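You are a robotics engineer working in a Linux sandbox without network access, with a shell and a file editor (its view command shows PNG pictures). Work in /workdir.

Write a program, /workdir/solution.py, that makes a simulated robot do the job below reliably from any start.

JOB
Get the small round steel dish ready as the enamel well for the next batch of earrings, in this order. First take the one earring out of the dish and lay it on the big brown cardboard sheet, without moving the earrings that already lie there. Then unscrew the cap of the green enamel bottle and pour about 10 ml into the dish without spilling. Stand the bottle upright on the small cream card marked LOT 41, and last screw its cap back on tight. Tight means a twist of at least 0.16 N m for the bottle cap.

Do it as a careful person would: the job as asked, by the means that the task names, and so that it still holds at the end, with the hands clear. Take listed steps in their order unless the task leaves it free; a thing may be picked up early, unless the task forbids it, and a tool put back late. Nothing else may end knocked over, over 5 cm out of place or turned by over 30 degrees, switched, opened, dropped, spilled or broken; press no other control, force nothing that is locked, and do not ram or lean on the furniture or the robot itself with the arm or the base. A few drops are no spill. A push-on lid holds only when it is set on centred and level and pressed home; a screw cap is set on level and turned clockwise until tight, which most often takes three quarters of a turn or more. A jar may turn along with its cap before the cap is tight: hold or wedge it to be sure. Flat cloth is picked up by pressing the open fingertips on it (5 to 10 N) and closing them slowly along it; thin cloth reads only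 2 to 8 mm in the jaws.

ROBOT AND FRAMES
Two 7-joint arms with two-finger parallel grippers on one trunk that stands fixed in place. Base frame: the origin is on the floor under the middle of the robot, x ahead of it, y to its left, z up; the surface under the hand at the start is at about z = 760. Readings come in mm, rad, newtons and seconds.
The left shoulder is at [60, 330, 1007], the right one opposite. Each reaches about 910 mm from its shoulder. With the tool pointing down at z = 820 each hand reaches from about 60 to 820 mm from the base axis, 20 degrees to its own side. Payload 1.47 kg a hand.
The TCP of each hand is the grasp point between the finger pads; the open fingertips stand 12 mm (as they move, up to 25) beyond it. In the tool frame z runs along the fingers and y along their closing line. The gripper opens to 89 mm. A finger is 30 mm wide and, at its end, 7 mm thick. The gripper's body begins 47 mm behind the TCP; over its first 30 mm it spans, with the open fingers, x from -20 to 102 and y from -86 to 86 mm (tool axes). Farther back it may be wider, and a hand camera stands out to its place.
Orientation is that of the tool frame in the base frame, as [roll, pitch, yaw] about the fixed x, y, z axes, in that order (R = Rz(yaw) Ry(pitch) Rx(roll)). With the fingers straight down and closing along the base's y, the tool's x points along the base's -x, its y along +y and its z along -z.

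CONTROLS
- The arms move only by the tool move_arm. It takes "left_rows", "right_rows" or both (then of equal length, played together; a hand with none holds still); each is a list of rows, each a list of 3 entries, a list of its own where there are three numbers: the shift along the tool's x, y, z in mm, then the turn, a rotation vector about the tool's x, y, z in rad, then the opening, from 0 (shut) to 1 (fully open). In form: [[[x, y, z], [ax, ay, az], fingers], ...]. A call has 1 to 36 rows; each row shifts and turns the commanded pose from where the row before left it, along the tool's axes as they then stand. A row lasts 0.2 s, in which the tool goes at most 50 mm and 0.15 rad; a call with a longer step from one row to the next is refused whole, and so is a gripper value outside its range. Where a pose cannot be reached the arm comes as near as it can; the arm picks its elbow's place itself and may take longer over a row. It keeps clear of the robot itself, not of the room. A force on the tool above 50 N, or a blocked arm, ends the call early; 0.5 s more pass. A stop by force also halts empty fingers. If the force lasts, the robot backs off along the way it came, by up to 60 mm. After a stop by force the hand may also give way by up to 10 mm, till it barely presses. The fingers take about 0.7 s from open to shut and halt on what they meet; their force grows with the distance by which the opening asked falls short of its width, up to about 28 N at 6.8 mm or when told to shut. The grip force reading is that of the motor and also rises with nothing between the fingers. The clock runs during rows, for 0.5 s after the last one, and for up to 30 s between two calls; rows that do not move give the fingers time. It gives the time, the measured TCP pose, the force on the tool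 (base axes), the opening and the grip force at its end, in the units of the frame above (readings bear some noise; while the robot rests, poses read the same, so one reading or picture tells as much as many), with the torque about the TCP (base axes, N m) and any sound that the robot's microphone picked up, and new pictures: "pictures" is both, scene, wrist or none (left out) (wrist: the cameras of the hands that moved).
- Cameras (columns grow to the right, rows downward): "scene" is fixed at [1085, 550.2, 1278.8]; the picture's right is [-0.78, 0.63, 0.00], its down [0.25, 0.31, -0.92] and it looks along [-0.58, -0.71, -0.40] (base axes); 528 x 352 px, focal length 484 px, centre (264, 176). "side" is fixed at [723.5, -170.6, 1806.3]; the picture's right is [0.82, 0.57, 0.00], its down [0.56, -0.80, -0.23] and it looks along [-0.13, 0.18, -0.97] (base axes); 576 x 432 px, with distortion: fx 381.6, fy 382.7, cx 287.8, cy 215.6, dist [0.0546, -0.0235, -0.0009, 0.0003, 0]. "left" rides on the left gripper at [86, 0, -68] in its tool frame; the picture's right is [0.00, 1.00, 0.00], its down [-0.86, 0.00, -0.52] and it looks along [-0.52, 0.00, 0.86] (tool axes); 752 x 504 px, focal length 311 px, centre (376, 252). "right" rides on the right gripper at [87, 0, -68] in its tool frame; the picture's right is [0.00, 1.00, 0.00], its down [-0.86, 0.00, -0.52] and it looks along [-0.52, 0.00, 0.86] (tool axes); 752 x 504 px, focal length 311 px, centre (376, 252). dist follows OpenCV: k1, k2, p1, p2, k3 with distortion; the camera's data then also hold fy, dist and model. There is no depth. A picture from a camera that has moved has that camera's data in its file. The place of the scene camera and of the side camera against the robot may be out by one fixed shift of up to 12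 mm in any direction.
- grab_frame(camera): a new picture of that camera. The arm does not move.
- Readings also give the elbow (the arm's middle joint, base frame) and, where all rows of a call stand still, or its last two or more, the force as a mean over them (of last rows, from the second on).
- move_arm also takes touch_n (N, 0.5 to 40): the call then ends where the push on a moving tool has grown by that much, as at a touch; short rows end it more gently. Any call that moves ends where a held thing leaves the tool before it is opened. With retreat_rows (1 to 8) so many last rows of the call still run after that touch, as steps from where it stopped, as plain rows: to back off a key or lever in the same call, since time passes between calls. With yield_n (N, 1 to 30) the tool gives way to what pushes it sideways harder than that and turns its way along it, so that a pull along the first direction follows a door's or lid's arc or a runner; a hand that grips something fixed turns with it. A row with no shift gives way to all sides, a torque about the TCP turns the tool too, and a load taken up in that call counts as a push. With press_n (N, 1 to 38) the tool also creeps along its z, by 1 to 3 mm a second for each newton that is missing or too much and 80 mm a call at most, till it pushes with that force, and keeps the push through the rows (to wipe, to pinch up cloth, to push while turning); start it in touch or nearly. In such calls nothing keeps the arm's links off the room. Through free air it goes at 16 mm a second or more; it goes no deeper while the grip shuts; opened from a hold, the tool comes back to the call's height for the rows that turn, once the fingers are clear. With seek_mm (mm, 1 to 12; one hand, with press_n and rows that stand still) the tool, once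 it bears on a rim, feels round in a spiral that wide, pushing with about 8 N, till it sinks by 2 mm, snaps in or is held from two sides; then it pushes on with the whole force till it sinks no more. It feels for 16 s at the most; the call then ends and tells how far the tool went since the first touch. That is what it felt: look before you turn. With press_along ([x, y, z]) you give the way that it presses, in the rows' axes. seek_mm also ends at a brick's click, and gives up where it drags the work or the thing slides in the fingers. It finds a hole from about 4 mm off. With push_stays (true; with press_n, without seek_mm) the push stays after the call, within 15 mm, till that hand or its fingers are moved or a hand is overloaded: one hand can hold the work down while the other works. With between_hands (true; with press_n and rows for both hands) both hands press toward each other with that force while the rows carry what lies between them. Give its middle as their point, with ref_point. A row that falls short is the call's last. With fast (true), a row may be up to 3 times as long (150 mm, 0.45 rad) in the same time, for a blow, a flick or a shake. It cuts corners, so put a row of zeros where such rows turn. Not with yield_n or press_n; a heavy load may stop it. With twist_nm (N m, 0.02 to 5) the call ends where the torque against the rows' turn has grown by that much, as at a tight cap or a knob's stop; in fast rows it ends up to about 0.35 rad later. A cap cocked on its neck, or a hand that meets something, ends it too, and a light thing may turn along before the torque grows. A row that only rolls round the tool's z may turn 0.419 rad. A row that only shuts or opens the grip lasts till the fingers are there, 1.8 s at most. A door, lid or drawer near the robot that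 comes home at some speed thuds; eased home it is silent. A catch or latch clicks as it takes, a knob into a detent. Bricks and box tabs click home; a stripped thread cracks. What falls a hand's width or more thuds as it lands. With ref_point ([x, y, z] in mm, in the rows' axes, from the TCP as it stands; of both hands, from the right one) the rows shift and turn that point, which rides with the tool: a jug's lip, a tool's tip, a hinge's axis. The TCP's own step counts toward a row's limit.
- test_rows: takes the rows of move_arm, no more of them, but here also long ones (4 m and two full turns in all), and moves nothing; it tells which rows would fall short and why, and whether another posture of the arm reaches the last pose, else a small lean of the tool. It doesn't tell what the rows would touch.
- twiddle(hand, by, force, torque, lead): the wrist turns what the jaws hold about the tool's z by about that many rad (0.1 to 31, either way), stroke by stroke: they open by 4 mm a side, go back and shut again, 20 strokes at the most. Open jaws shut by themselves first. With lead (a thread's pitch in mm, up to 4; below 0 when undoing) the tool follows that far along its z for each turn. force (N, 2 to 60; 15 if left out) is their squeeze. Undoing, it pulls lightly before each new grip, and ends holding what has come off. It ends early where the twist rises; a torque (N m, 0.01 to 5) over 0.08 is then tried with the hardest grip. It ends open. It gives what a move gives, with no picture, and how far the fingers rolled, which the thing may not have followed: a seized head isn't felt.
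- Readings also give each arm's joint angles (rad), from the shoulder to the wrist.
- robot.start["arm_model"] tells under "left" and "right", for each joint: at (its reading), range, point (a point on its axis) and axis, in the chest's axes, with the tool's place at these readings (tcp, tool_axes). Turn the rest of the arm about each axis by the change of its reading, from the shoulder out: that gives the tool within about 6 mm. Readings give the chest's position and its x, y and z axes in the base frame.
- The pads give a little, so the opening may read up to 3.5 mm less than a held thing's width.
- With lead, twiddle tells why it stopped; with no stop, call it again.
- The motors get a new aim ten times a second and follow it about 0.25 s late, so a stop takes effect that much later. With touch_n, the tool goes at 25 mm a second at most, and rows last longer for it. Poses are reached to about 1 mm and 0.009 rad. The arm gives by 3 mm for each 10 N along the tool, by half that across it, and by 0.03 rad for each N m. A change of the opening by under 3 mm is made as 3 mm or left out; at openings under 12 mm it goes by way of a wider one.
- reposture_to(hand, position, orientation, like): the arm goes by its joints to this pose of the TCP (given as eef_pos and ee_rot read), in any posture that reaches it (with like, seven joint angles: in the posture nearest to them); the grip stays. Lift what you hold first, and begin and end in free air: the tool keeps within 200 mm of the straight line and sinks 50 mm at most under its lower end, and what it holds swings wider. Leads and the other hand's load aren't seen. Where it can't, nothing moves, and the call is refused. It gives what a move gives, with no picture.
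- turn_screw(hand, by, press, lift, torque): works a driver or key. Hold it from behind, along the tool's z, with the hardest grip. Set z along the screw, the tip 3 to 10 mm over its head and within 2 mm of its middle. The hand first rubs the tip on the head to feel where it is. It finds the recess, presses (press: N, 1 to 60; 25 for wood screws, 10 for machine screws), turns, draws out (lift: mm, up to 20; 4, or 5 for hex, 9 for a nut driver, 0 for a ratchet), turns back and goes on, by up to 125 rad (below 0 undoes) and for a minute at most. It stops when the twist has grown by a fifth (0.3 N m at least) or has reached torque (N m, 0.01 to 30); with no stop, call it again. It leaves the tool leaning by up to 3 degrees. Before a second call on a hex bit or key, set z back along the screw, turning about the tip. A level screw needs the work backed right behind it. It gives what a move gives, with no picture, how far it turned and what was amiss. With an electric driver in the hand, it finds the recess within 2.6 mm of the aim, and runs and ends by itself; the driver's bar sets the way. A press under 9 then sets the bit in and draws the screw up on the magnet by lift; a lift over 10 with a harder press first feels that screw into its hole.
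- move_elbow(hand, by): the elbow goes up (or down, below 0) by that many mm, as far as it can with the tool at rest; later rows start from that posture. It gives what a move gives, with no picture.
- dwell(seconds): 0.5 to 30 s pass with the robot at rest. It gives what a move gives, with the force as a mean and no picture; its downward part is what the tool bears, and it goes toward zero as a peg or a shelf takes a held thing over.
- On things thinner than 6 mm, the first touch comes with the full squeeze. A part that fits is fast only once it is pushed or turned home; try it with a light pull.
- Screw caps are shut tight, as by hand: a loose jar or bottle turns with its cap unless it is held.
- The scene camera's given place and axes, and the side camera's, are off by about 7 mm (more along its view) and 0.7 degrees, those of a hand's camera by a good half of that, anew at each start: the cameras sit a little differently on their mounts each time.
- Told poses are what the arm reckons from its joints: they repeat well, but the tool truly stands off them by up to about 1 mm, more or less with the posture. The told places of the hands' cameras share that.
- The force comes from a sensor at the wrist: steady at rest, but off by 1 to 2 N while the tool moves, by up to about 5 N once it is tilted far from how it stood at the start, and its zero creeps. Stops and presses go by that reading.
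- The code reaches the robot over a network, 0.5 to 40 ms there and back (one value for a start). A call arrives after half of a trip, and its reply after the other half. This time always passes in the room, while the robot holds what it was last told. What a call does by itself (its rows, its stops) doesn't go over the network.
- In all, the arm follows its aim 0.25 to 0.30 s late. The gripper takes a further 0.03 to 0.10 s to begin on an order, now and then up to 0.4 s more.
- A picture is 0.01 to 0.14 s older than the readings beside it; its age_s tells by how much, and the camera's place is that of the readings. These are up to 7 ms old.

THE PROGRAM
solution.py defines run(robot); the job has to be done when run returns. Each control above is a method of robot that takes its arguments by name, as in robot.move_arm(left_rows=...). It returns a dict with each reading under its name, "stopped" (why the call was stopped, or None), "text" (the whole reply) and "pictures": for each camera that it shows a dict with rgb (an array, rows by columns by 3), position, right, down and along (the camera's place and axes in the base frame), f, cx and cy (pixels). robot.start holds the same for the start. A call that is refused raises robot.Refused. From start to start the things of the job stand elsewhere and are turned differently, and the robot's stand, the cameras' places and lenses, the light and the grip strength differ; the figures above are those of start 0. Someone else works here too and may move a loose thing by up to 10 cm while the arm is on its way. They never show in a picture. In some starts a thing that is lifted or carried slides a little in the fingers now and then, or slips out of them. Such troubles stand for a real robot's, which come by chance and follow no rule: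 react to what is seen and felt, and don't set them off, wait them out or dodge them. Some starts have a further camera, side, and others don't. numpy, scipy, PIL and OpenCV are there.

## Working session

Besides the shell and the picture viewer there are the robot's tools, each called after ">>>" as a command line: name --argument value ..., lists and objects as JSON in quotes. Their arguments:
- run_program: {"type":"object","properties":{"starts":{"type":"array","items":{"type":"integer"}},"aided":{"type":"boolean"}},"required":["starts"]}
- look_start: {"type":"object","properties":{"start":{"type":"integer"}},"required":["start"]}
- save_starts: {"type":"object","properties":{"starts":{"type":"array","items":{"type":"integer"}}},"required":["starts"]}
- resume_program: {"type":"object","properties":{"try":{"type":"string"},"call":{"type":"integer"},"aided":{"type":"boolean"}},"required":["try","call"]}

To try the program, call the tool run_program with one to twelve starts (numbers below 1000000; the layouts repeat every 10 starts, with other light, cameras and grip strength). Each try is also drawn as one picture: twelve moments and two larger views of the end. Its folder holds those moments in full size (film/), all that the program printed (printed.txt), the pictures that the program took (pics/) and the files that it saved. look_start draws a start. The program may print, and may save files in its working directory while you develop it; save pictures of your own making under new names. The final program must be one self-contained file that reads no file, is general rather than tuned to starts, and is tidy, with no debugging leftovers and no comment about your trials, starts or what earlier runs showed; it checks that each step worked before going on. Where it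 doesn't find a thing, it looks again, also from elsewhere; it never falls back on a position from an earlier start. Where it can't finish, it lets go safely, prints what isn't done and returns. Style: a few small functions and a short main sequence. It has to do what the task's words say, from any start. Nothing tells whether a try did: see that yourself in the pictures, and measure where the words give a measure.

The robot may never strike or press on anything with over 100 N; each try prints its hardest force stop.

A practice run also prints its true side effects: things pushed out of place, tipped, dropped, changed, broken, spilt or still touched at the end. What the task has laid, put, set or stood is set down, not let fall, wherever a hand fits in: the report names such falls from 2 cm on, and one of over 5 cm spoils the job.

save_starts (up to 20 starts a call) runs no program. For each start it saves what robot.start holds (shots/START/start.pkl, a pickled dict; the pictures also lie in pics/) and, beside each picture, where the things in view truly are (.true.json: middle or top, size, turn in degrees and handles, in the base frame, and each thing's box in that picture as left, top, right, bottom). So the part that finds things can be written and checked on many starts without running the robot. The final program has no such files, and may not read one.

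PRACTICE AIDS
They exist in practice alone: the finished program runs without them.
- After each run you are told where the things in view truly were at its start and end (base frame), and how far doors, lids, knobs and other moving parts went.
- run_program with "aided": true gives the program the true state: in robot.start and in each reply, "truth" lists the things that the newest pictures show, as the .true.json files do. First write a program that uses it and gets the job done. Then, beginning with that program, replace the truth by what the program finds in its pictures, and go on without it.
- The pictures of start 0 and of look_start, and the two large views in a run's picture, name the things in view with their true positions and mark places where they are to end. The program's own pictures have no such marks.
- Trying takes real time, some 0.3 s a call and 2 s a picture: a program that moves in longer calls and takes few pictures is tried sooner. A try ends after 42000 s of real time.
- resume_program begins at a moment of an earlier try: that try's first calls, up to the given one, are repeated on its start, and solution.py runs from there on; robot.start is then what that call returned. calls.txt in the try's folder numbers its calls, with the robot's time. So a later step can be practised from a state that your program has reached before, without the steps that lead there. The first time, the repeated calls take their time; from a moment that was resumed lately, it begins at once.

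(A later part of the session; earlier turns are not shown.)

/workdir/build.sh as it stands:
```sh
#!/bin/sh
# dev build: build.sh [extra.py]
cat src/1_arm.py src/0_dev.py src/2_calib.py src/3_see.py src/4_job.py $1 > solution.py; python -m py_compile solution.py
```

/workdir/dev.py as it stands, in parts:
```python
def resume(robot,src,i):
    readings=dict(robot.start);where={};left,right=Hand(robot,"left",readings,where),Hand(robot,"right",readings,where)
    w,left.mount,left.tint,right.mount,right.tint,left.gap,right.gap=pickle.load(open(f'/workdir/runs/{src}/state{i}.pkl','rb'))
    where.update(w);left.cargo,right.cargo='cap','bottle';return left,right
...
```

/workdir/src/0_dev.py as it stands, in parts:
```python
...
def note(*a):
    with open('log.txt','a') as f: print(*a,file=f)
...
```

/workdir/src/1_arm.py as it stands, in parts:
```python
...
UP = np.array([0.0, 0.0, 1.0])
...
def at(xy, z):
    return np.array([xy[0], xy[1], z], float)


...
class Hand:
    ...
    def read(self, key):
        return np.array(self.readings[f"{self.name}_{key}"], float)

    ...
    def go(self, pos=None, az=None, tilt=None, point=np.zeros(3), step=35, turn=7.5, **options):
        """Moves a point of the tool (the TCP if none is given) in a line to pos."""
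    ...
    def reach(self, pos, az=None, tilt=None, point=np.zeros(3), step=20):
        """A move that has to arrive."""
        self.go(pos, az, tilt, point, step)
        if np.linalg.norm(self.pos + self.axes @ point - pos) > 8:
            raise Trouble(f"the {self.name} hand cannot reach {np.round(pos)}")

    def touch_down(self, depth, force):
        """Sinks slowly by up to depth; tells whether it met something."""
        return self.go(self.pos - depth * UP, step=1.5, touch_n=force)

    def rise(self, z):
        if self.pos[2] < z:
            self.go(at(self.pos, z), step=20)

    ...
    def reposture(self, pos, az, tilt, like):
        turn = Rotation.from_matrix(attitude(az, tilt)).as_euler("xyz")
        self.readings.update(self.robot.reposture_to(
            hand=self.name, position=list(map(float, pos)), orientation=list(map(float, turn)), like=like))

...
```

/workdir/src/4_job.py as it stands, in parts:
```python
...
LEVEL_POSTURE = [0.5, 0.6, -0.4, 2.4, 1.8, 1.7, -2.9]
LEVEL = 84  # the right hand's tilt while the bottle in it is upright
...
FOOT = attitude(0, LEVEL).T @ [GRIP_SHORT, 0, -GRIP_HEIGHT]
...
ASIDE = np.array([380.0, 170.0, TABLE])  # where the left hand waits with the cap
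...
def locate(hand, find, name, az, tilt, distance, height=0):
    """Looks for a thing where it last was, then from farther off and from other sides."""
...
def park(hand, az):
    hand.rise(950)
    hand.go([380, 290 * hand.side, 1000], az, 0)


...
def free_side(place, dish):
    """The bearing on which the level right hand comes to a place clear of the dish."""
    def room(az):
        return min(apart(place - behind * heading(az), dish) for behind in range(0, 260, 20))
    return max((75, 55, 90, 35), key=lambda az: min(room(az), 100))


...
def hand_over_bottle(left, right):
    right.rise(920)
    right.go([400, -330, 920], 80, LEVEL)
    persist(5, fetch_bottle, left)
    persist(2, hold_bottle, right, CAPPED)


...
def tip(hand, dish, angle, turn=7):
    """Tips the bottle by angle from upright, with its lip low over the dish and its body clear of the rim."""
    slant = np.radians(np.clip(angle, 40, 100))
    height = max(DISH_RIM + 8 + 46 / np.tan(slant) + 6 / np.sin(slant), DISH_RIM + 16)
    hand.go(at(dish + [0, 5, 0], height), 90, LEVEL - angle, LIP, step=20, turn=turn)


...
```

```bash
cd /workdir; for s in 60 69; do echo == $s $(cat runs/030_start$s/res.txt); sed -n '/===== close/,$p' runs/030_start$s/log.txt | grep -v "^      green\|    pic\|hollow" | cut -c1-200 | sed 's/; the commanded.*//;s/ F \[[^]]*\] Mz [-0-9.]*//' | head -42; done
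```

```text
== 60 slip cap ['go', 'persist', 'open_bottle', 'run'] [384. -42. 884.]
===== close_bottle
  131.8 r step_back/grip at [476.1, 13.6, 810.9] [75.0, 84.0] gap 70>70.5  
  132.7 r seat_cap/step_back go [461.0, -44.0, 832.0, 75.0, 84.0] err [-0.2, -0.5, 0.2] 0.2 gap 70>70.5  
  134.2 r seat_cap/rise go [460.0, -45.0, 920.0, 75.0, 84.0] err [0.0, -0.2, -0.4] 0.2 gap 70>70.5  
  137.3 r close_bottle/seat_cap go [400.0, -330.0, 950.0, 80.0, 84.0] err [-0.9, 1.0, 0.7] 0.5 gap 70>70.5  
  138.9 l find_upright/rise go [380.0, 171.0, 930.0, 430.0, 0.0] err [-0.5, 0.0, 0.6] 0.2 gap 42>42.5  
  143.0 l find_upright/locate go [330.0, 41.0, 1068.0, 313.0, 35.0] err [0.9, -0.2, -0.3] 0.3 gap 42>42.5  
  147.0 l turn_up/take_off_bench go [385.0, -30.0, 890.0, 215.0, -20.0] err [-0.3, 0.3, -0.9] 0.4 gap 56>56.5  
  151.1 l turn_up/take_off_bench go [385.0, -30.0, 800.0, 214.0, -20.0] err [-0.4, -0.0, -0.0] 0.3 gap 56>56.5 {'touch_n': 2} 
  157.1 l take_off_bench/touch_down go [378.0, -35.0, 774.0, 215.0, -20.0] err [-0.4, 0.2, 11.6] 0.3 gap 56>56.5 {'touch_n': 2} STOP  the force on the tool changed by as muc
  157.8 l turn_up/take_off_bench go [377.0, -35.0, 786.0, 215.0, -20.0] err [0.2, 0.0, 0.0] 0.2 gap 56>56.5  
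  159.5 l take/grip at [377.3, -35.6, 788.5] [214.0, -20.0] gap 0>26.5  
  161.8 l turn_up/set_down go [384.0, -31.0, 930.0, 214.0, -20.0] err [0.3, 0.2, -2.3] 0.0 gap 0>26.5  
  163.1 l turn_up/set_down go [390.0, -150.0, 930.0, 305.0, -20.0] SHORT err [-13.0, 97.4, -1.8] 72.5 gap 0>26.5  
!! TROUBLE seat_cap the left hand cannot reach [ 390. -150.  930.]
  163.9 r step_back/grip at [399.1, -329.3, 950.6] [80.0, 84.0] gap 70>70.5  
  164.8 r hold_bottle/step_back go [388.0, -388.0, 972.0, 80.0, 84.0] err [0.4, -0.1, -0.1] 0.4 gap 70>70.5  
  167.9 r hold_bottle/locate go [439.0, -126.0, 970.0, 75.0, 65.0] err [0.3, 0.3, 0.2] 0.3 gap 70>70.5  
  169.5 r seat_cap/hold_bottle go [458.0, -50.0, 760.0, 75.0, 84.0] err [0.4, -0.0, -0.6] 0.3 gap 70>70.5  
  171.4 r seat_cap/hold_bottle go [469.0, -6.0, 760.0, 75.0, 84.0] err [-0.8, -1.1, 0.5] 0.3 gap 70>70.5  
  172.8 r seat_cap/hold_bottle go [477.0, 23.0, 760.0, 75.0, 84.0] err [0.3, 0.1, 0.1] 0.3 gap 70>70.5  
  173.9 r take/grip at [474.9, 14.9, 811.3] [75.0, 84.0] gap 0>32.5  
  174.7 l seat_cap/come_over_neck go [477.0, 24.0, 930.0, 473.0, 0.0] SHORT err [-92.3, -80.5, 23.7] 124.3 gap 0>26.5  
!! TROUBLE seat_cap the left hand cannot reach [477.  24. 930.]
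  175.4 l seat_cap/come_over_neck go [477.0, 24.0, 930.0, 473.0, 0.0] SHORT err [-89.4, -78.5, 22.9] 128.4 gap 0>26.5  
!! TROUBLE seat_cap the left hand cannot reach [477.  24. 930.]
  176.2 l seat_cap/come_over_neck go [477.0, 24.0, 930.0, 473.0, 0.0] SHORT err [-87.5, -76.6, 23.2] 131.8 gap 0>26.5  
!! TROUBLE seat_cap the left hand cannot reach [477.  24. 930.]
  177.4 l seat_cap/come_over_neck go [477.0, 24.0, 930.0, 473.0, 0.0] SHORT err [-83.2, -71.7, 22.6] 142.7 gap 0>26.5  
!! TROUBLE seat_cap the left hand cannot reach [477.  24. 930.]
  178.3 l let_go/set_down go [396.0, -41.0, 965.0, 255.0, -17.0] SHORT err [0.2, 1.6, -9.0] 0.1 gap 0>26.5  
  180.7 l let_go/set_down go [380.0, 170.0, 965.0, 255.0, -17.0] err [-1.1, -0.2, -0.7] 0.2 gap 0>26.5  
  182.2 l let_go/set_down go [380.0, 170.0, 865.0, 255.0, -17.0] err [0.2, -0.8, 0.1] 0.4 gap 0>26.5  
  189.9 l set_down/touch_down go [378.0, 162.0, 779.0, 255.0, -17.0] SHORT err [-0.2, 1.7, 58.2] 0.2 gap 0>26.5 {'touch_n': 2} 
  197.4 l set_down/touch_down at [378.9, 164.1, 789.8] [255.0, -17.0] gap 0>26.5 {'touch_n': 2} STOP  the force on the tool changed by as much as was asked
  198.5 l set_down/grip at [378.9, 164.1, 789.8] [255.0, -17.0] gap 50>50.5  
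  200.7 l set_down/rise go [379.0, 164.0, 930.0, 255.0, -17.0] err [-0.4, 0.3, 0.0] 0.1 gap 50>50.5  
  201.4 l let_go/grip at [378.4, 164.4, 930.3] [255.0, -17.0] gap 50>50.5  
  202.2 l let_go/rise go [378.0, 164.0, 950.0, 255.0, -17.0] err [0.0, 0.7, -0.1] 0.1 gap 50>50.5  
  203.1 r let_go/grip at [475.2, 14.8, 811.3] [75.0, 84.0] gap 50>50.5  
  205.0 r let_go/rise go [475.0, 15.0, 950.0, 75.0, 84.0] err [0.3, 0.0, -0.4] 0.2 gap 50>50.5  
== 69 slip cap ['go', 'persist', 'open_bottle', 'run'] [383. 62. 853.]
===== close_bottle
  135.2 r step_back/grip at [508.0, 98.1, 811.2] [75.0, 84.0] gap 70>70.0  
  136.2 r seat_cap/step_back go [492.0, 41.0, 832.0, 75.0, 84.0] err [0.4, -0.2, 0.5] 0.2 gap 70>70.0  
  138.6 r seat_cap/rise go [493.0, 40.0, 920.0, 75.0, 84.0] err [1.6, -0.7, 0.1] 0.3 gap 70>70.0  
  141.4 r close_bottle/seat_cap go [400.0, -330.0, 950.0, 80.0, 84.0] err [-0.7, -0.2, 0.2] 0.3 gap 70>70.0  
  143.2 l find_upright/rise go [380.0, 170.0, 930.0, 430.0, 0.0] err [0.0, 0.5, 0.8] 0.1 gap 42>42.4  
  147.2 l find_upright/locate go [320.0, 136.0, 1068.0, 323.0, 35.0] err [-0.2, -0.9, -0.4] 0.2 gap 42>42.4  
  152.1 l turn_up/take_off_bench go [425.0, 113.0, 890.0, 186.0, -20.0] err [0.4, 0.8, -0.7] 0.3 gap 56>56.4  
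  156.3 l turn_up/take_off_bench go [425.0, 113.0, 800.0, 186.0, -20.0] err [0.5, 0.8, -0.6] 0.1 gap 56>56.4 {'touch_n': 2} 
  162.3 l take_off_bench/touch_down go [417.0, 113.0, 773.0, 186.0, -20.0] err [-0.1, 0.1, 12.3] 0.1 gap 56>56.4 {'touch_n': 2} STOP  the force on the tool changed by as much 
  163.1 l turn_up/take_off_bench go [417.0, 114.0, 786.0, 186.0, -20.0] err [0.0, 0.0, -0.1] 0.1 gap 56>56.4  
  164.3 l take/grip at [416.4, 113.0, 788.7] [186.0, -20.0] gap 0>26.4  
  166.7 l turn_up/set_down go [425.0, 114.0, 930.0, 186.0, -20.0] err [-0.0, 0.8, -1.8] 0.2 gap 0>26.4  
  171.2 l turn_up/set_down go [390.0, -150.0, 930.0, 305.0, -20.0] err [0.2, 0.0, 0.4] 0.2 gap 0>0.0  STOP  the held thing left the tool
!! TROUBLE seat_cap stopped in row 16 (left hand): the held thing left the tool
  172.8 r step_back/grip at [399.0, -329.7, 950.1] [80.0, 84.0] gap 70>70.0  
  173.8 r seat_cap/step_back go [389.0, -388.0, 972.0, 80.0, 84.0] err [-0.7, 0.4, -0.2] 0.1 gap 70>70.0  
  174.8 r close_bottle/seat_cap go [400.0, -330.0, 950.0, 80.0, 84.0] err [0.2, 0.4, 0.1] 0.1 gap 70>70.0  
  177.2 l find_upright/locate go [346.0, -85.0, 1068.0, 305.0, 35.0] err [-0.2, -0.4, 0.3] 0.1 gap 42>42.0  
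  180.2 l seat_cap/take_off_bench go [372.0, -189.0, 890.0, 245.0, 0.0] err [0.1, 0.5, -0.4] 0.3 gap 56>56.0  
  184.4 l seat_cap/take_off_bench go [372.0, -189.0, 800.0, 246.0, 0.0] err [0.3, 0.0, -0.2] 0.6 gap 56>56.0 {'touch_n': 2} 
  191.1 l take_off_bench/touch_down go [372.0, -189.0, 775.0, 246.0, -0.0] err [-0.2, -0.3, 7.3] 0.2 gap 56>56.0 {'touch_n': 2} STOP  the force on the tool changed by as much
  191.9 l seat_cap/take_off_bench go [372.0, -189.0, 783.0, 245.0, -0.0] err [0.3, 1.0, -0.1] 0.2 gap 56>56.0  
  193.0 l take/grip at [372.9, -188.9, 785.5] [246.0, 0.0] gap 0>26.4  
  195.0 l seat_cap/rise go [373.0, -189.0, 925.0, 246.0, 0.0] err [-0.3, 0.5, -2.5] 0.3 gap 0>26.4  
  195.8 r step_back/grip at [400.4, -330.1, 950.5] [80.0, 84.0] gap 70>70.0  
  196.8 r hold_bottle/step_back go [390.0, -389.0, 972.0, 80.0, 84.0] err [-0.7, -0.2, 0.1] 0.2 gap 70>70.0  
  199.6 r hold_bottle/locate go [471.0, -42.0, 970.0, 75.0, 65.0] SHORT err [-28.5, -141.2, 31.6] 8.0 gap 70>78.8  
  200.5 r seat_cap/hold_bottle go [490.0, 36.0, 760.0, 75.0, 84.0] SHORT err [-39.6, -185.8, 83.4] 13.5 gap 70>78.8  
!! TROUBLE hold_bottle the right hand cannot reach [490.  36. 760.]
  201.3 r step_back/grip at [448.6, -158.9, 894.5] [80.0, 71.0] gap 70>78.8  
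  202.5 r hold_bottle/step_back go [439.0, -215.0, 929.0, 80.0, 71.0] SHORT err [-2.0, 20.6, -0.6] 2.9 gap 70>73.6  
  203.9 r hold_bottle/locate go [466.0, -56.0, 970.0, 75.0, 65.0] err [-21.8, -128.8, 41.5] 7.4 gap 70>72.4  STOP  the force on the tool passed its limit at 51 N (the readi
!! TROUBLE hold_bottle stopped in row 4 (left hand): the force on the tool passed its limit at 51 N (the readings are from after the stop) (hand on the other arm)
  204.7 r step_back/grip at [451.0, -162.1, 904.0] [79.0, 70.0] gap 70>72.0  
  205.7 r hold_bottle/step_back go [441.0, -217.0, 940.0, 79.0, 70.0] SHORT err [-1.6, 4.1, 0.9] 0.2 gap 70>70.0  
  207.4 r hold_bottle/locate go [466.0, -56.0, 970.0, 75.0, 65.0] SHORT err [-11.7, -85.3, 25.6] 5.5 gap 70>77.2  
  208.3 r seat_cap/hold_bottle go [490.0, 34.0, 760.0, 75.0, 84.0] SHORT err [-26.6, -142.2, 77.6] 14.6 gap 70>77.2  
!! TROUBLE hold_bottle the right hand cannot reach [490.  34. 760.]
!! TROUBLE seat_cap the right hand cannot reach [490.  34. 760.]
  209.1 r step_back/grip at [460.8, -117.0, 888.6] [78.0, 70.0] gap 70>77.2  
  210.7 r hold_bottle/step_back go [449.0, -172.0, 924.0, 78.0, 70.0] SHORT err [0.3, 16.2, -3.0] 2.2 gap 70>74.0  
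```

View /workdir/runs/030_start66/film.png

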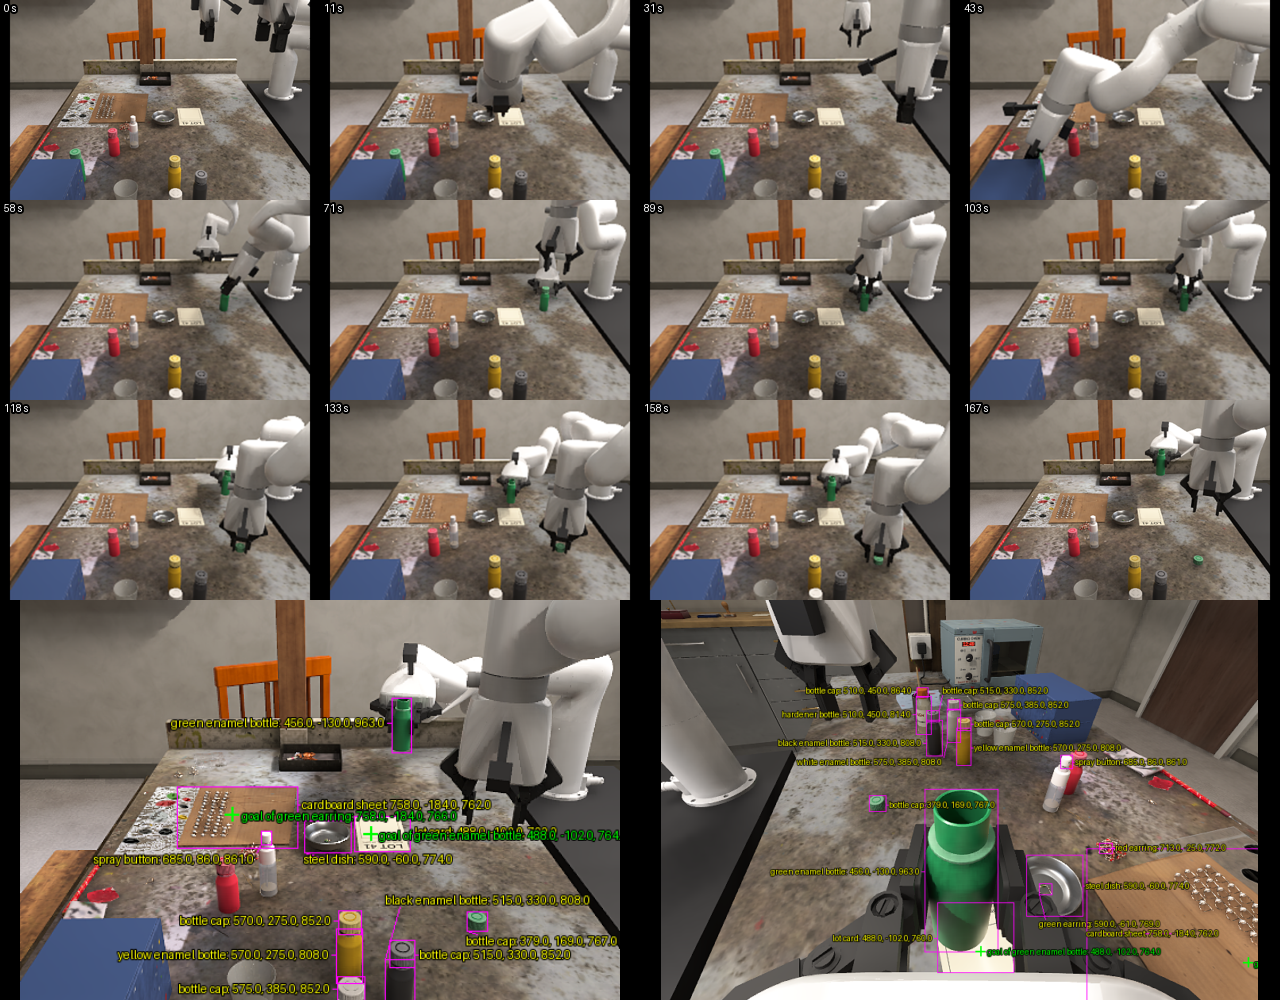

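```bash
cd /workdir; cat kin.py; cat start0/pics/000_scene.json; ls shots/6 shots/6/pics; python - <<'E'
import cv2,numpy as np
a=cv2.imread('/workdir/start0/pics/000_scene.png');b=cv2.imread('/workdir/start0/pics/000_side.png')
import pickle
s=pickle.load(open('/workdir/shots/0/start.pkl','rb'))
a=cv2.resize(s['pictures']['scene']['rgb'][...,::-1],None,fx=1.6,fy=1.6);b=cv2.resize(s['pictures']['side']['rgb'][...,::-1],None,fx=1.3,fy=1.3)
h=max(a.shape[0],b.shape[0]);o=np.zeros((h,a.shape[1]+b.shape[1],3),np.uint8);o[:a.shape[0],:a.shape[1]]=a;o[:b.shape[0],a.shape[1]:]=b
cv2.imwrite('/workdir/v/a.png',o);print(a.shape,b.shape)
print(s['arm_model']['right'])
E
```

```text
from scipy.optimize import least_squares
def fk(model,q,chest=np.array([0,0,1007.])):
    R=np.eye(3);t=np.zeros(3);pts=[]
    for a,p,ax,q0 in zip(q,model['point'],model['axis'],model['at']):
        pts.append(R@p+t+chest)
        S=rot(ax,a-q0); t=t+R@(p-S@p); R=R@S
    return R@model['tcp']+t+chest, R@np.array(model['tool_axes']).T, np.array(pts)
def ik(model,p,R,q0):
    lo,hi=np.array(model['range']).T
    def res(q):
        a,B,_=fk(model,q)
        return np.r_[a-p,300*Rot.from_matrix(R.T@B).as_rotvec(),.5*(q-q0)]
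    s=least_squares(res,np.clip(q0,lo+.06,hi-.06),bounds=(lo+.05,hi-.05))
    return s.x,np.linalg.norm(s.fun[:6])
{"position": [1085.0, 550.2, 1278.8], "right": [-0.7762, 0.6304, 0.0], "down": [0.2494, 0.307, -0.9184], "along": [-0.579, -0.7129, -0.3956], "f": 483.6, "cx": 264.0, "cy": 176.0, "age_s": 0.116}shots/6:
pics
start.pkl

shots/6/pics:
000_left.json
000_left.png
000_left.true.json
000_right.json
000_right.png
000_right.true.json
000_scene.json
000_scene.png
000_scene.true.json
000_side.json
000_side.png
000_side.true.json
(563, 845, 3) (562, 749, 3)
{'at': [1.13132, -0.51173, -0.44139, 2.02999, -0.20961, 1.58005, -2.4007], 'range': [[-3.05433, 3.05433], [-2.02458, 2.05949], [-3.05433, 3.05433], [-0.05236, 3.15905], [-3.05433, 3.05433], [-1.65806, 3.10669], [-3.05433, 3.05433]], 'point': [[60.0, -330.0, 0.0], [60.0, -330.0, 0.0], [-1.0, -459.9, 255.5], [36.9, -431.9, 278.7], [300.5, -213.9, 358.1], [300.5, -213.9, 358.1], [356.7, -162.6, 261.2]], 'axis': [[0.0, 0.0, 1.0], [-0.905, 0.4254, 0.0], [-0.2083, -0.4432, 0.8719], [-0.6598, 0.7217, 0.2092], [0.7395, 0.6731, 0.0104], [-0.6731, 0.7395, 0.0011], [0.0002, 0.0016, -1.0]], 'slides': [False, False, False, False, False, False, False], 'tcp': [356.7, -162.4, 111.4], 'tool_axes': [[-1.0, 0.0025, -0.0002], [0.0025, 1.0, 0.0016], [0.0002, 0.0016, -1.0]]}
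```

View /workdir/v/a.png

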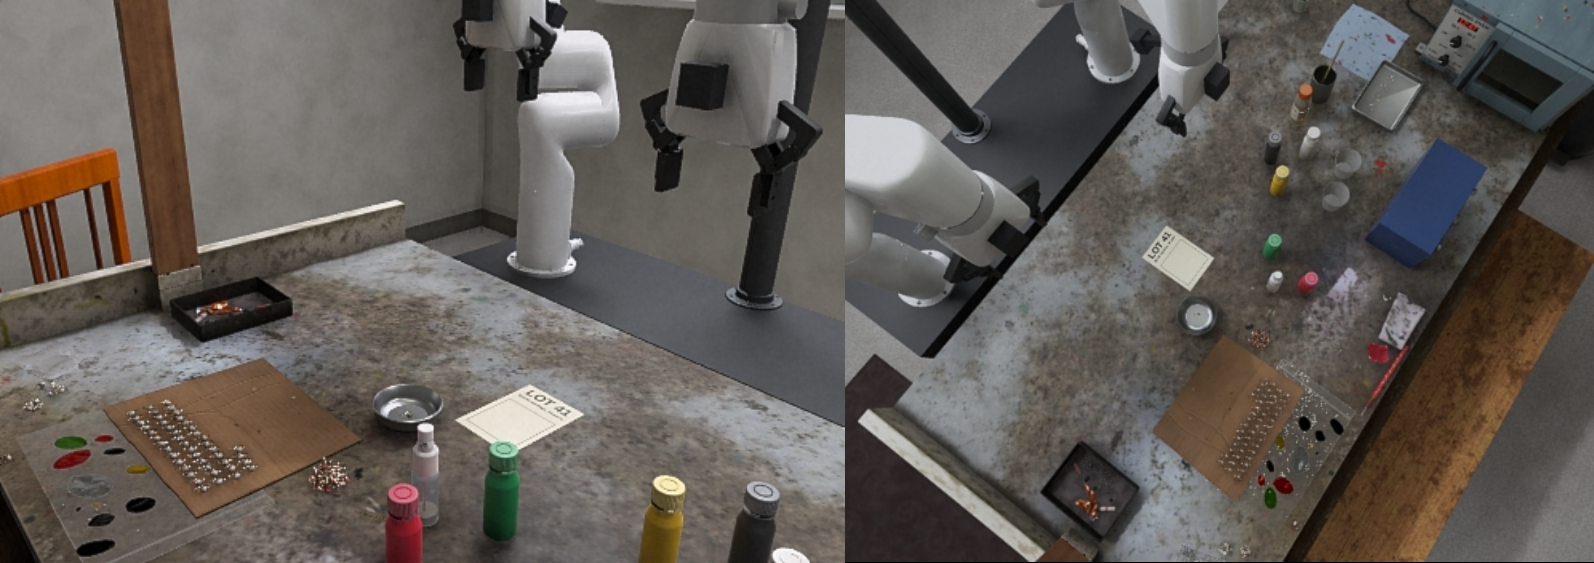

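```bash
cd /workdir; head -3 runs/030_start66/calls.txt | cut -c1-300; sed -n 80,84p runs/030_start66/calls.txt | cut -c1-300; ls runs/030_start66; cat > v/t.py <<'E'
import pickle,numpy as np
np.set_printoptions(precision=0,suppress=True)
s=pickle.load(open('shots/0/start.pkl','rb'))
def bp(cam,u,v,z):
    c=s['pictures'][cam];r=np.array(c['right'])*(u-c['cx'])/c['f']+np.array(c['down'])*(v-c['cy'])/c['f']+np.array(c['along']);p=np.array(c['position']);return p+r*(z-p[2])/r[2]
for n,u,v,z in (('post L',160,312,760),('post mid',165,314,760),('post R',203,297,760),('upstand base R',404,238,760),('upstand base L',0,350,760),('ash',199,343,760),('ash',293,316,760),('ash',170,315,760)):
    print(n,bp('scene',u/1.6,v/1.6,z))
for z in (800,820,840): print('upstand top',z,bp('scene',404/1.6,205/1.6,z))
for n,u,v,z in (('up end',868,408,820),('up',1060,540,820),('post',1070,535,820),('post',1093,548,820)):
    print(n,bp('side',(u-845)/1.3,v/1.3,z))
E
python v/t.py
```

```text
1 1.8 s move_arm
2 2.9 s reposture_to
3 4.7 s move_arm
80 133.4 s move_arm
81 134.2 s move_arm
82 135.7 s move_arm
83 135.8 s grab_frame
84 138.9 s move_arm
calls.txt
film
film.png
k001_look_around-survey.pkl
k002_look_around-survey.pkl
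k003_look_around-survey.pkl
k004_look_around-survey.pkl
k005_look_around-survey.pkl
k006_look_around-survey.pkl
k007_find_upright-locate.pkl
k008_fetch_bottle-take_by_cap.pkl
k009_fetch_bottle-take_by_cap.pkl
k010_hold_bottle-locate.pkl
k011_hand_over_bottle-hold_bottle.pkl
k012_hand_over_bottle-hold_bottle.pkl
k013_set_on_card-locate.pkl
k014_set_on_card-locate.pkl
k015_set_on_card-locate.pkl
k016_set_on_card-locate.pkl
log.txt
pics
printed.txt
solution.py
state0.pkl
state1.pkl
state2.pkl
state3.pkl
post L [ 717. -549.  760.]
post mid [ 714. -537.  760.]
post R [ 641. -560.  760.]
upstand base R [ 218. -574.  760.]
upstand base L [ 940. -570.  760.]
ash [ 714. -414.  760.]
ash [ 564. -406.  760.]
ash [ 709. -529.  760.]
upstand top 800 [ 165. -641.  800.]
upstand top 820 [ 204. -592.  820.]
upstand top 840 [ 242. -542.  840.]
up end [ 184. -579.  820.]
up [ 634. -547.  820.]
post [ 644. -530.  820.]
post [ 692. -523.  820.]
```

```bash
cd /workdir
sed -i "s|Mz {h.read('moment')\[2\]}\"|Mz {h.read('moment')[2]} E {_r(h.read('elbow'),0)} Q {_r(h.read('joint angles'),2)}\"|" src/0_dev.py; grep -n "E {" src/0_dev.py | cut -c1-80
grep -n " 118.2\| 119.8\| 122.7" runs/030_start66/calls.txt
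cat > v/e.py <<'E'
def run(robot):
    left,right=resume(robot,'030_start66',3)
    print(robot.start['right_joint angles'],robot.start['right_elbow'],robot.start['right_eef_pos'])
    r=robot.grab_frame(camera='side');r=robot.grab_frame(camera='scene')
E
cat dev.py v/e.py > v/x.py; ./build.sh v/x.py
```

```text
20:    note(f"  {h.readings['clock']} {h.name[0]} {who} {s} gap {h.gap}>{h.read(
69:69 118.2 s move_arm
70:70 119.8 s move_arm
71:71 119.8 s grab_frame
72:72 122.7 s move_arm
```

>>> resume_program --try "030_start66" --call 72 --aided true

```text
start 66: the program ran to its end; ended at 123 s after 2 calls; force stops 0; side effects: enamel green is still touched; enamel green/cap is still touched; picture: runs/031_start66/film.png
truly, at the start (base frame, mm): green earring middle [590.0, -61.0, 769.0], turned 90.0 degrees; cardboard sheet middle [758.0, -184.0, 762.0], turned 90.0 degrees; green enamel bottle middle [818.0, 239.0, 806.0], turned -128.0 degrees; steel dish middle [590.0, -60.0, 774.0], turned 90.0 degrees; lot card middle [488.0, -102.0, 760.0], turned 0.0 degrees; bottle cap middle [515.0, 330.0, 852.0], turned 90.0 degrees; bottle cap middle [570.0, 275.0, 852.0], turned 90.0 degrees; spray button middle [685.0, 86.0, 861.0], slid to -0.0 (shut 0.0, open 5.0); black enamel bottle middle [515.0, 330.0, 808.0], turned 90.0 degrees; yellow enamel bottle middle [570.0, 275.0, 808.0], turned 90.0 degrees; bottle cap middle [575.0, 385.0, 852.0], turned 90.0 degrees; bottle cap middle [510.0, 450.0, 864.0], turned -90.0 degrees; thinner spray bottle middle [685.0, 86.0, 805.0], turned 30.0 degrees; white enamel bottle middle [575.0, 385.0, 808.0], turned 90.0 degrees; hardener bottle middle [510.0, 450.0, 814.0], turned -90.0 degrees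; cigarette butt middle [575.0, -441.0, 767.0], turned -20.0 degrees
truly, at the end (base frame, mm): green earring middle [590.0, -61.0, 769.0], turned 90.0 degrees; cardboard sheet middle [758.0, -184.0, 762.0], turned 90.0 degrees; green enamel bottle middle [483.0, -136.0, 856.0], turned -122.0 degrees; steel dish middle [590.0, -60.0, 774.0], turned 90.0 degrees; lot card middle [488.0, -102.0, 760.0], turned 0.0 degrees; bottle cap middle [379.0, 169.0, 811.0], turned 134.0 degrees; bottle cap middle [515.0, 330.0, 852.0], turned 90.0 degrees; black enamel bottle middle [515.0, 330.0, 808.0], turned 90.0 degrees; bottle cap middle [570.0, 275.0, 852.0], turned 90.0 degrees; yellow enamel bottle middle [570.0, 275.0, 808.0], turned 90.0 degrees; red earring middle [713.0, -35.0, 762.0], turned -101.0 degrees; red earring middle [712.0, -34.0, 768.0], turned -22.0 degrees; red earring middle [713.0, -25.0, 772.0], turned -55.0 degrees; red earring middle [715.0, -26.0, 769.0], turned -87.0 degrees; red earring middle [712.0, -23.0, 762.0], turned 94.0 degrees; red earring middle [722.0, -35.0, 766.0], turned -50.0 degrees
truly, parts that move: spray button slides from 0 (shut) to 5 (open) mm: -0 at the start, -0 to -0 on the way, -0 at the end
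[-1.503, 1.566, 1.236, 2.557, -0.588, 0.255, -1.316] [129.8, -618.9, 992.3] [481.1, -141.8, 861.7]
```

```bash
cd /workdir; ls runs/031_start66/pics runs/031_start66/film; python - <<'E'
import cv2,glob,numpy as np
fs=sorted(glob.glob('/workdir/runs/031_start66/pics/*s*e.png'))[-2:];print(fs)
ims=[cv2.imread(f) for f in fs];ims=[cv2.resize(i,(int(i.shape[1]*520/i.shape[0]),520)) for i in ims]
cv2.imwrite('/workdir/v/a.png',np.hstack(ims))
E
```

```text
runs/031_start66/film:
00_0s.png
01_11s.png
02_24s.png
03_31s.png
04_43s.png
05_58s.png
06_71s.png
07_83s.png
08_96s.png
09_103s.png
10_118s.png
11_123s.png

runs/031_start66/pics:
092_side.json
092_side.png
093_scene.json
093_scene.png
['/workdir/runs/031_start66/pics/092_side.png', '/workdir/runs/031_start66/pics/093_scene.png']
```

View /workdir/v/a.png

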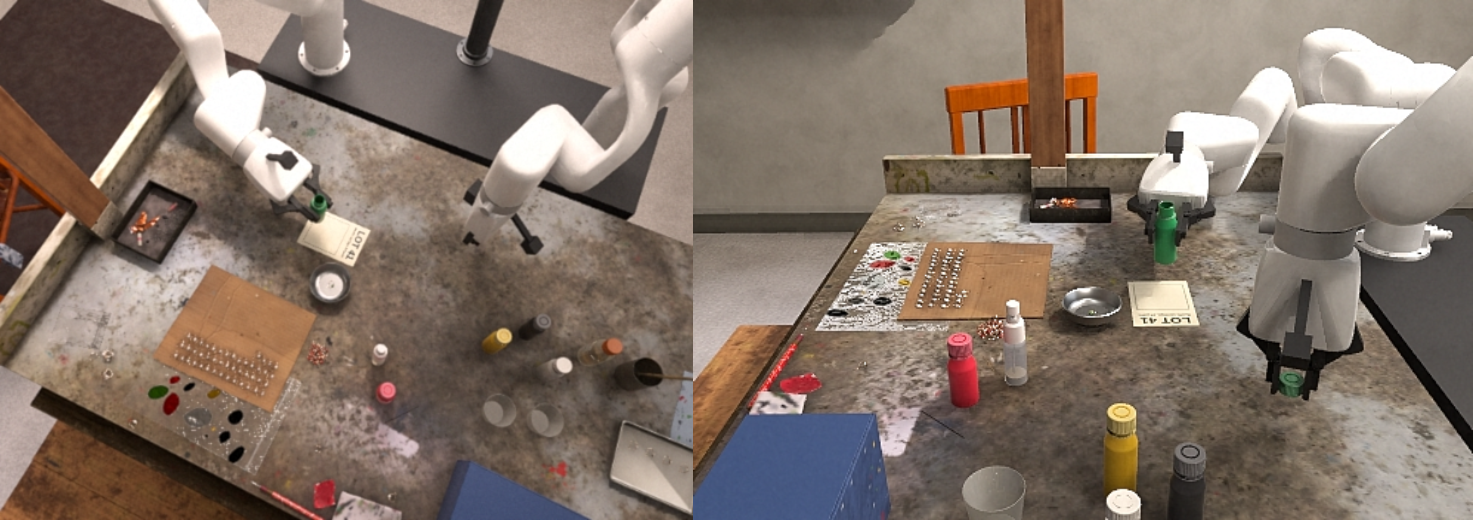

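```bash
cd /workdir; cat > e22.py <<'E'
def poses(left,right):
    park(right,80)
    right.reposture([400, -330, 920], 80, LEVEL, LEVEL_POSTURE)
    note('AFTER',right.read('joint angles'),right.read('elbow'))
    hand_over_bottle(left,right)
    left.go(at(ASIDE,900),430,0)
    right.rise(865);dish=locate(right, find_dish, "dish", 90, 45, 220)
    for a in (45,64,100,75,45): tip(right,dish,a)
    right.rise(880)
    card = locate(right, find_card, "card", 80, 50, 250)
    az = free_side(card, right.where["dish"])
    right.reach(card + 50 * UP, az, LEVEL, FOOT)
    right.touch_down(60,2)
STEPS=(STEPS[0],('p',poses))
E
cat dev.py e22.py > v/x.py; ./build.sh v/x.py
```

```text
(no output)
```

>>> run_program --starts '[66,63]' --aided true

```text
start 66: the program ran to its end; ended at 116 s after 70 calls; force stops 0; side effects: none; picture: runs/032_start66/film.png
truly, at the start (base frame, mm): green earring middle [590.0, -61.0, 769.0], turned 90.0 degrees; cardboard sheet middle [758.0, -184.0, 762.0], turned 90.0 degrees; green enamel bottle middle [818.0, 239.0, 806.0], turned -128.0 degrees; steel dish middle [590.0, -60.0, 774.0], turned 90.0 degrees; lot card middle [488.0, -102.0, 760.0], turned 0.0 degrees; bottle cap middle [515.0, 330.0, 852.0], turned 90.0 degrees; bottle cap middle [570.0, 275.0, 852.0], turned 90.0 degrees; spray button middle [685.0, 86.0, 861.0], slid to -0.0 (shut 0.0, open 5.0); black enamel bottle middle [515.0, 330.0, 808.0], turned 90.0 degrees; yellow enamel bottle middle [570.0, 275.0, 808.0], turned 90.0 degrees; bottle cap middle [575.0, 385.0, 852.0], turned 90.0 degrees; bottle cap middle [510.0, 450.0, 864.0], turned -90.0 degrees; thinner spray bottle middle [685.0, 86.0, 805.0], turned 30.0 degrees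; white enamel bottle middle [575.0, 385.0, 808.0], turned 90.0 degrees; hardener bottle middle [510.0, 450.0, 814.0], turned -90.0 degrees; cigarette butt middle [575.0, -441.0, 767.0], turned -20.0 degrees
truly, at the end (base frame, mm): green earring middle [590.0, -61.0, 769.0], turned 90.0 degrees; cardboard sheet middle [758.0, -184.0, 762.0], turned 90.0 degrees; green enamel bottle middle [356.0, -168.0, 806.0], turned -120.0 degrees; steel dish middle [590.0, -60.0, 774.0], turned 90.0 degrees; lot card middle [488.0, -102.0, 760.0], turned 0.0 degrees; bottle cap middle [356.0, -168.0, 848.0], turned -120.0 degrees; bottle cap middle [515.0, 330.0, 852.0], turned 90.0 degrees; bottle cap middle [570.0, 275.0, 852.0], turned 90.0 degrees; black enamel bottle middle [515.0, 330.0, 808.0], turned 90.0 degrees; yellow enamel bottle middle [570.0, 275.0, 808.0], turned 90.0 degrees; bottle cap middle [575.0, 385.0, 852.0], turned 90.0 degrees; bottle cap middle [510.0, 450.0, 864.0], turned -90.0 degrees; white enamel bottle middle [575.0, 385.0, 808.0], turned 90.0 degrees; spray button middle [685.0, 86.0, 861.0], slid to -0.0 (shut 0.0, open 5.0); hardener bottle middle [510.0, 450.0, 814.0], turned -90.0 degrees; thinner spray bottle middle [685.0, 86.0, 805.0], turned 30.0 degrees
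truly, parts that move: spray button slides from 0 (shut) to 5 (open) mm: -0 at the start, -0 to -0 on the way, -0 at the end
Not done: p (stopped in row 8 (right hand): the arm was blocked (forearm on something outside); the commanded pose is now the measured one).

start 63: the program ran to its end; ended at 100 s after 60 calls; force stops 0; side effects: enamel green is still touched; picture: runs/032_start63/film.png
truly, at the start (base frame, mm): cardboard sheet middle [808.0, -233.0, 762.0], turned 90.0 degrees; green enamel bottle middle [875.0, 190.0, 806.0], turned -125.0 degrees; steel dish middle [640.0, -110.0, 774.0], turned 90.0 degrees; lot card middle [530.0, -30.0, 760.0], turned 90.0 degrees; bottle cap middle [565.0, 280.0, 852.0], turned 90.0 degrees; bottle cap middle [620.0, 225.0, 852.0], turned 90.0 degrees; black enamel bottle middle [565.0, 280.0, 808.0], turned 90.0 degrees; yellow enamel bottle middle [620.0, 225.0, 808.0], turned 90.0 degrees; bottle cap middle [560.0, 400.0, 864.0], turned -90.0 degrees; bottle cap middle [625.0, 335.0, 852.0], turned 90.0 degrees; hardener bottle middle [560.0, 400.0, 814.0], turned -90.0 degrees; white enamel bottle middle [625.0, 335.0, 808.0], turned 90.0 degrees; spray button middle [735.0, 37.0, 861.0], slid to -0.0 (shut 0.0, open 5.0)
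truly, at the end (base frame, mm): cardboard sheet middle [808.0, -233.0, 762.0], turned 90.0 degrees; green enamel bottle middle [529.0, -28.0, 807.0], turned -125.0 degrees; steel dish middle [640.0, -110.0, 774.0], turned 90.0 degrees; lot card middle [530.0, -30.0, 760.0], turned 90.0 degrees; bottle cap middle [529.0, -29.0, 849.0], turned -125.0 degrees; thinner spray bottle middle [735.0, 37.0, 805.0], turned 30.0 degrees; bottle cap middle [565.0, 280.0, 852.0], turned 90.0 degrees; spray button middle [735.0, 37.0, 861.0], slid to -0.0 (shut 0.0, open 5.0); black enamel bottle middle [565.0, 280.0, 808.0], turned 90.0 degrees; bottle cap middle [620.0, 225.0, 852.0], turned 90.0 degrees; toothpick middle [771.0, 5.0, 761.0], turned 117.0 degrees; yellow enamel bottle middle [620.0, 225.0, 808.0], turned 90.0 degrees; red enamel bottle middle [792.0, 75.0, 800.0], turned 90.0 degrees; bottle cap middle [792.0, 75.0, 837.0], turned 90.0 degrees; bottle cap middle [560.0, 400.0, 864.0], turned -90.0 degrees; bottle cap middle [625.0, 335.0, 852.0], turned 90.0 degrees
truly, parts that move: spray button slides from 0 (shut) to 5 (open) mm: -0 at the start, -0 to -0 on the way, -0 at the end; blanks drawer slides from 0 (shut) to 85 (open) mm: -0 at the start, -0 to -0 on the way, -0 at the end
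Done.
```

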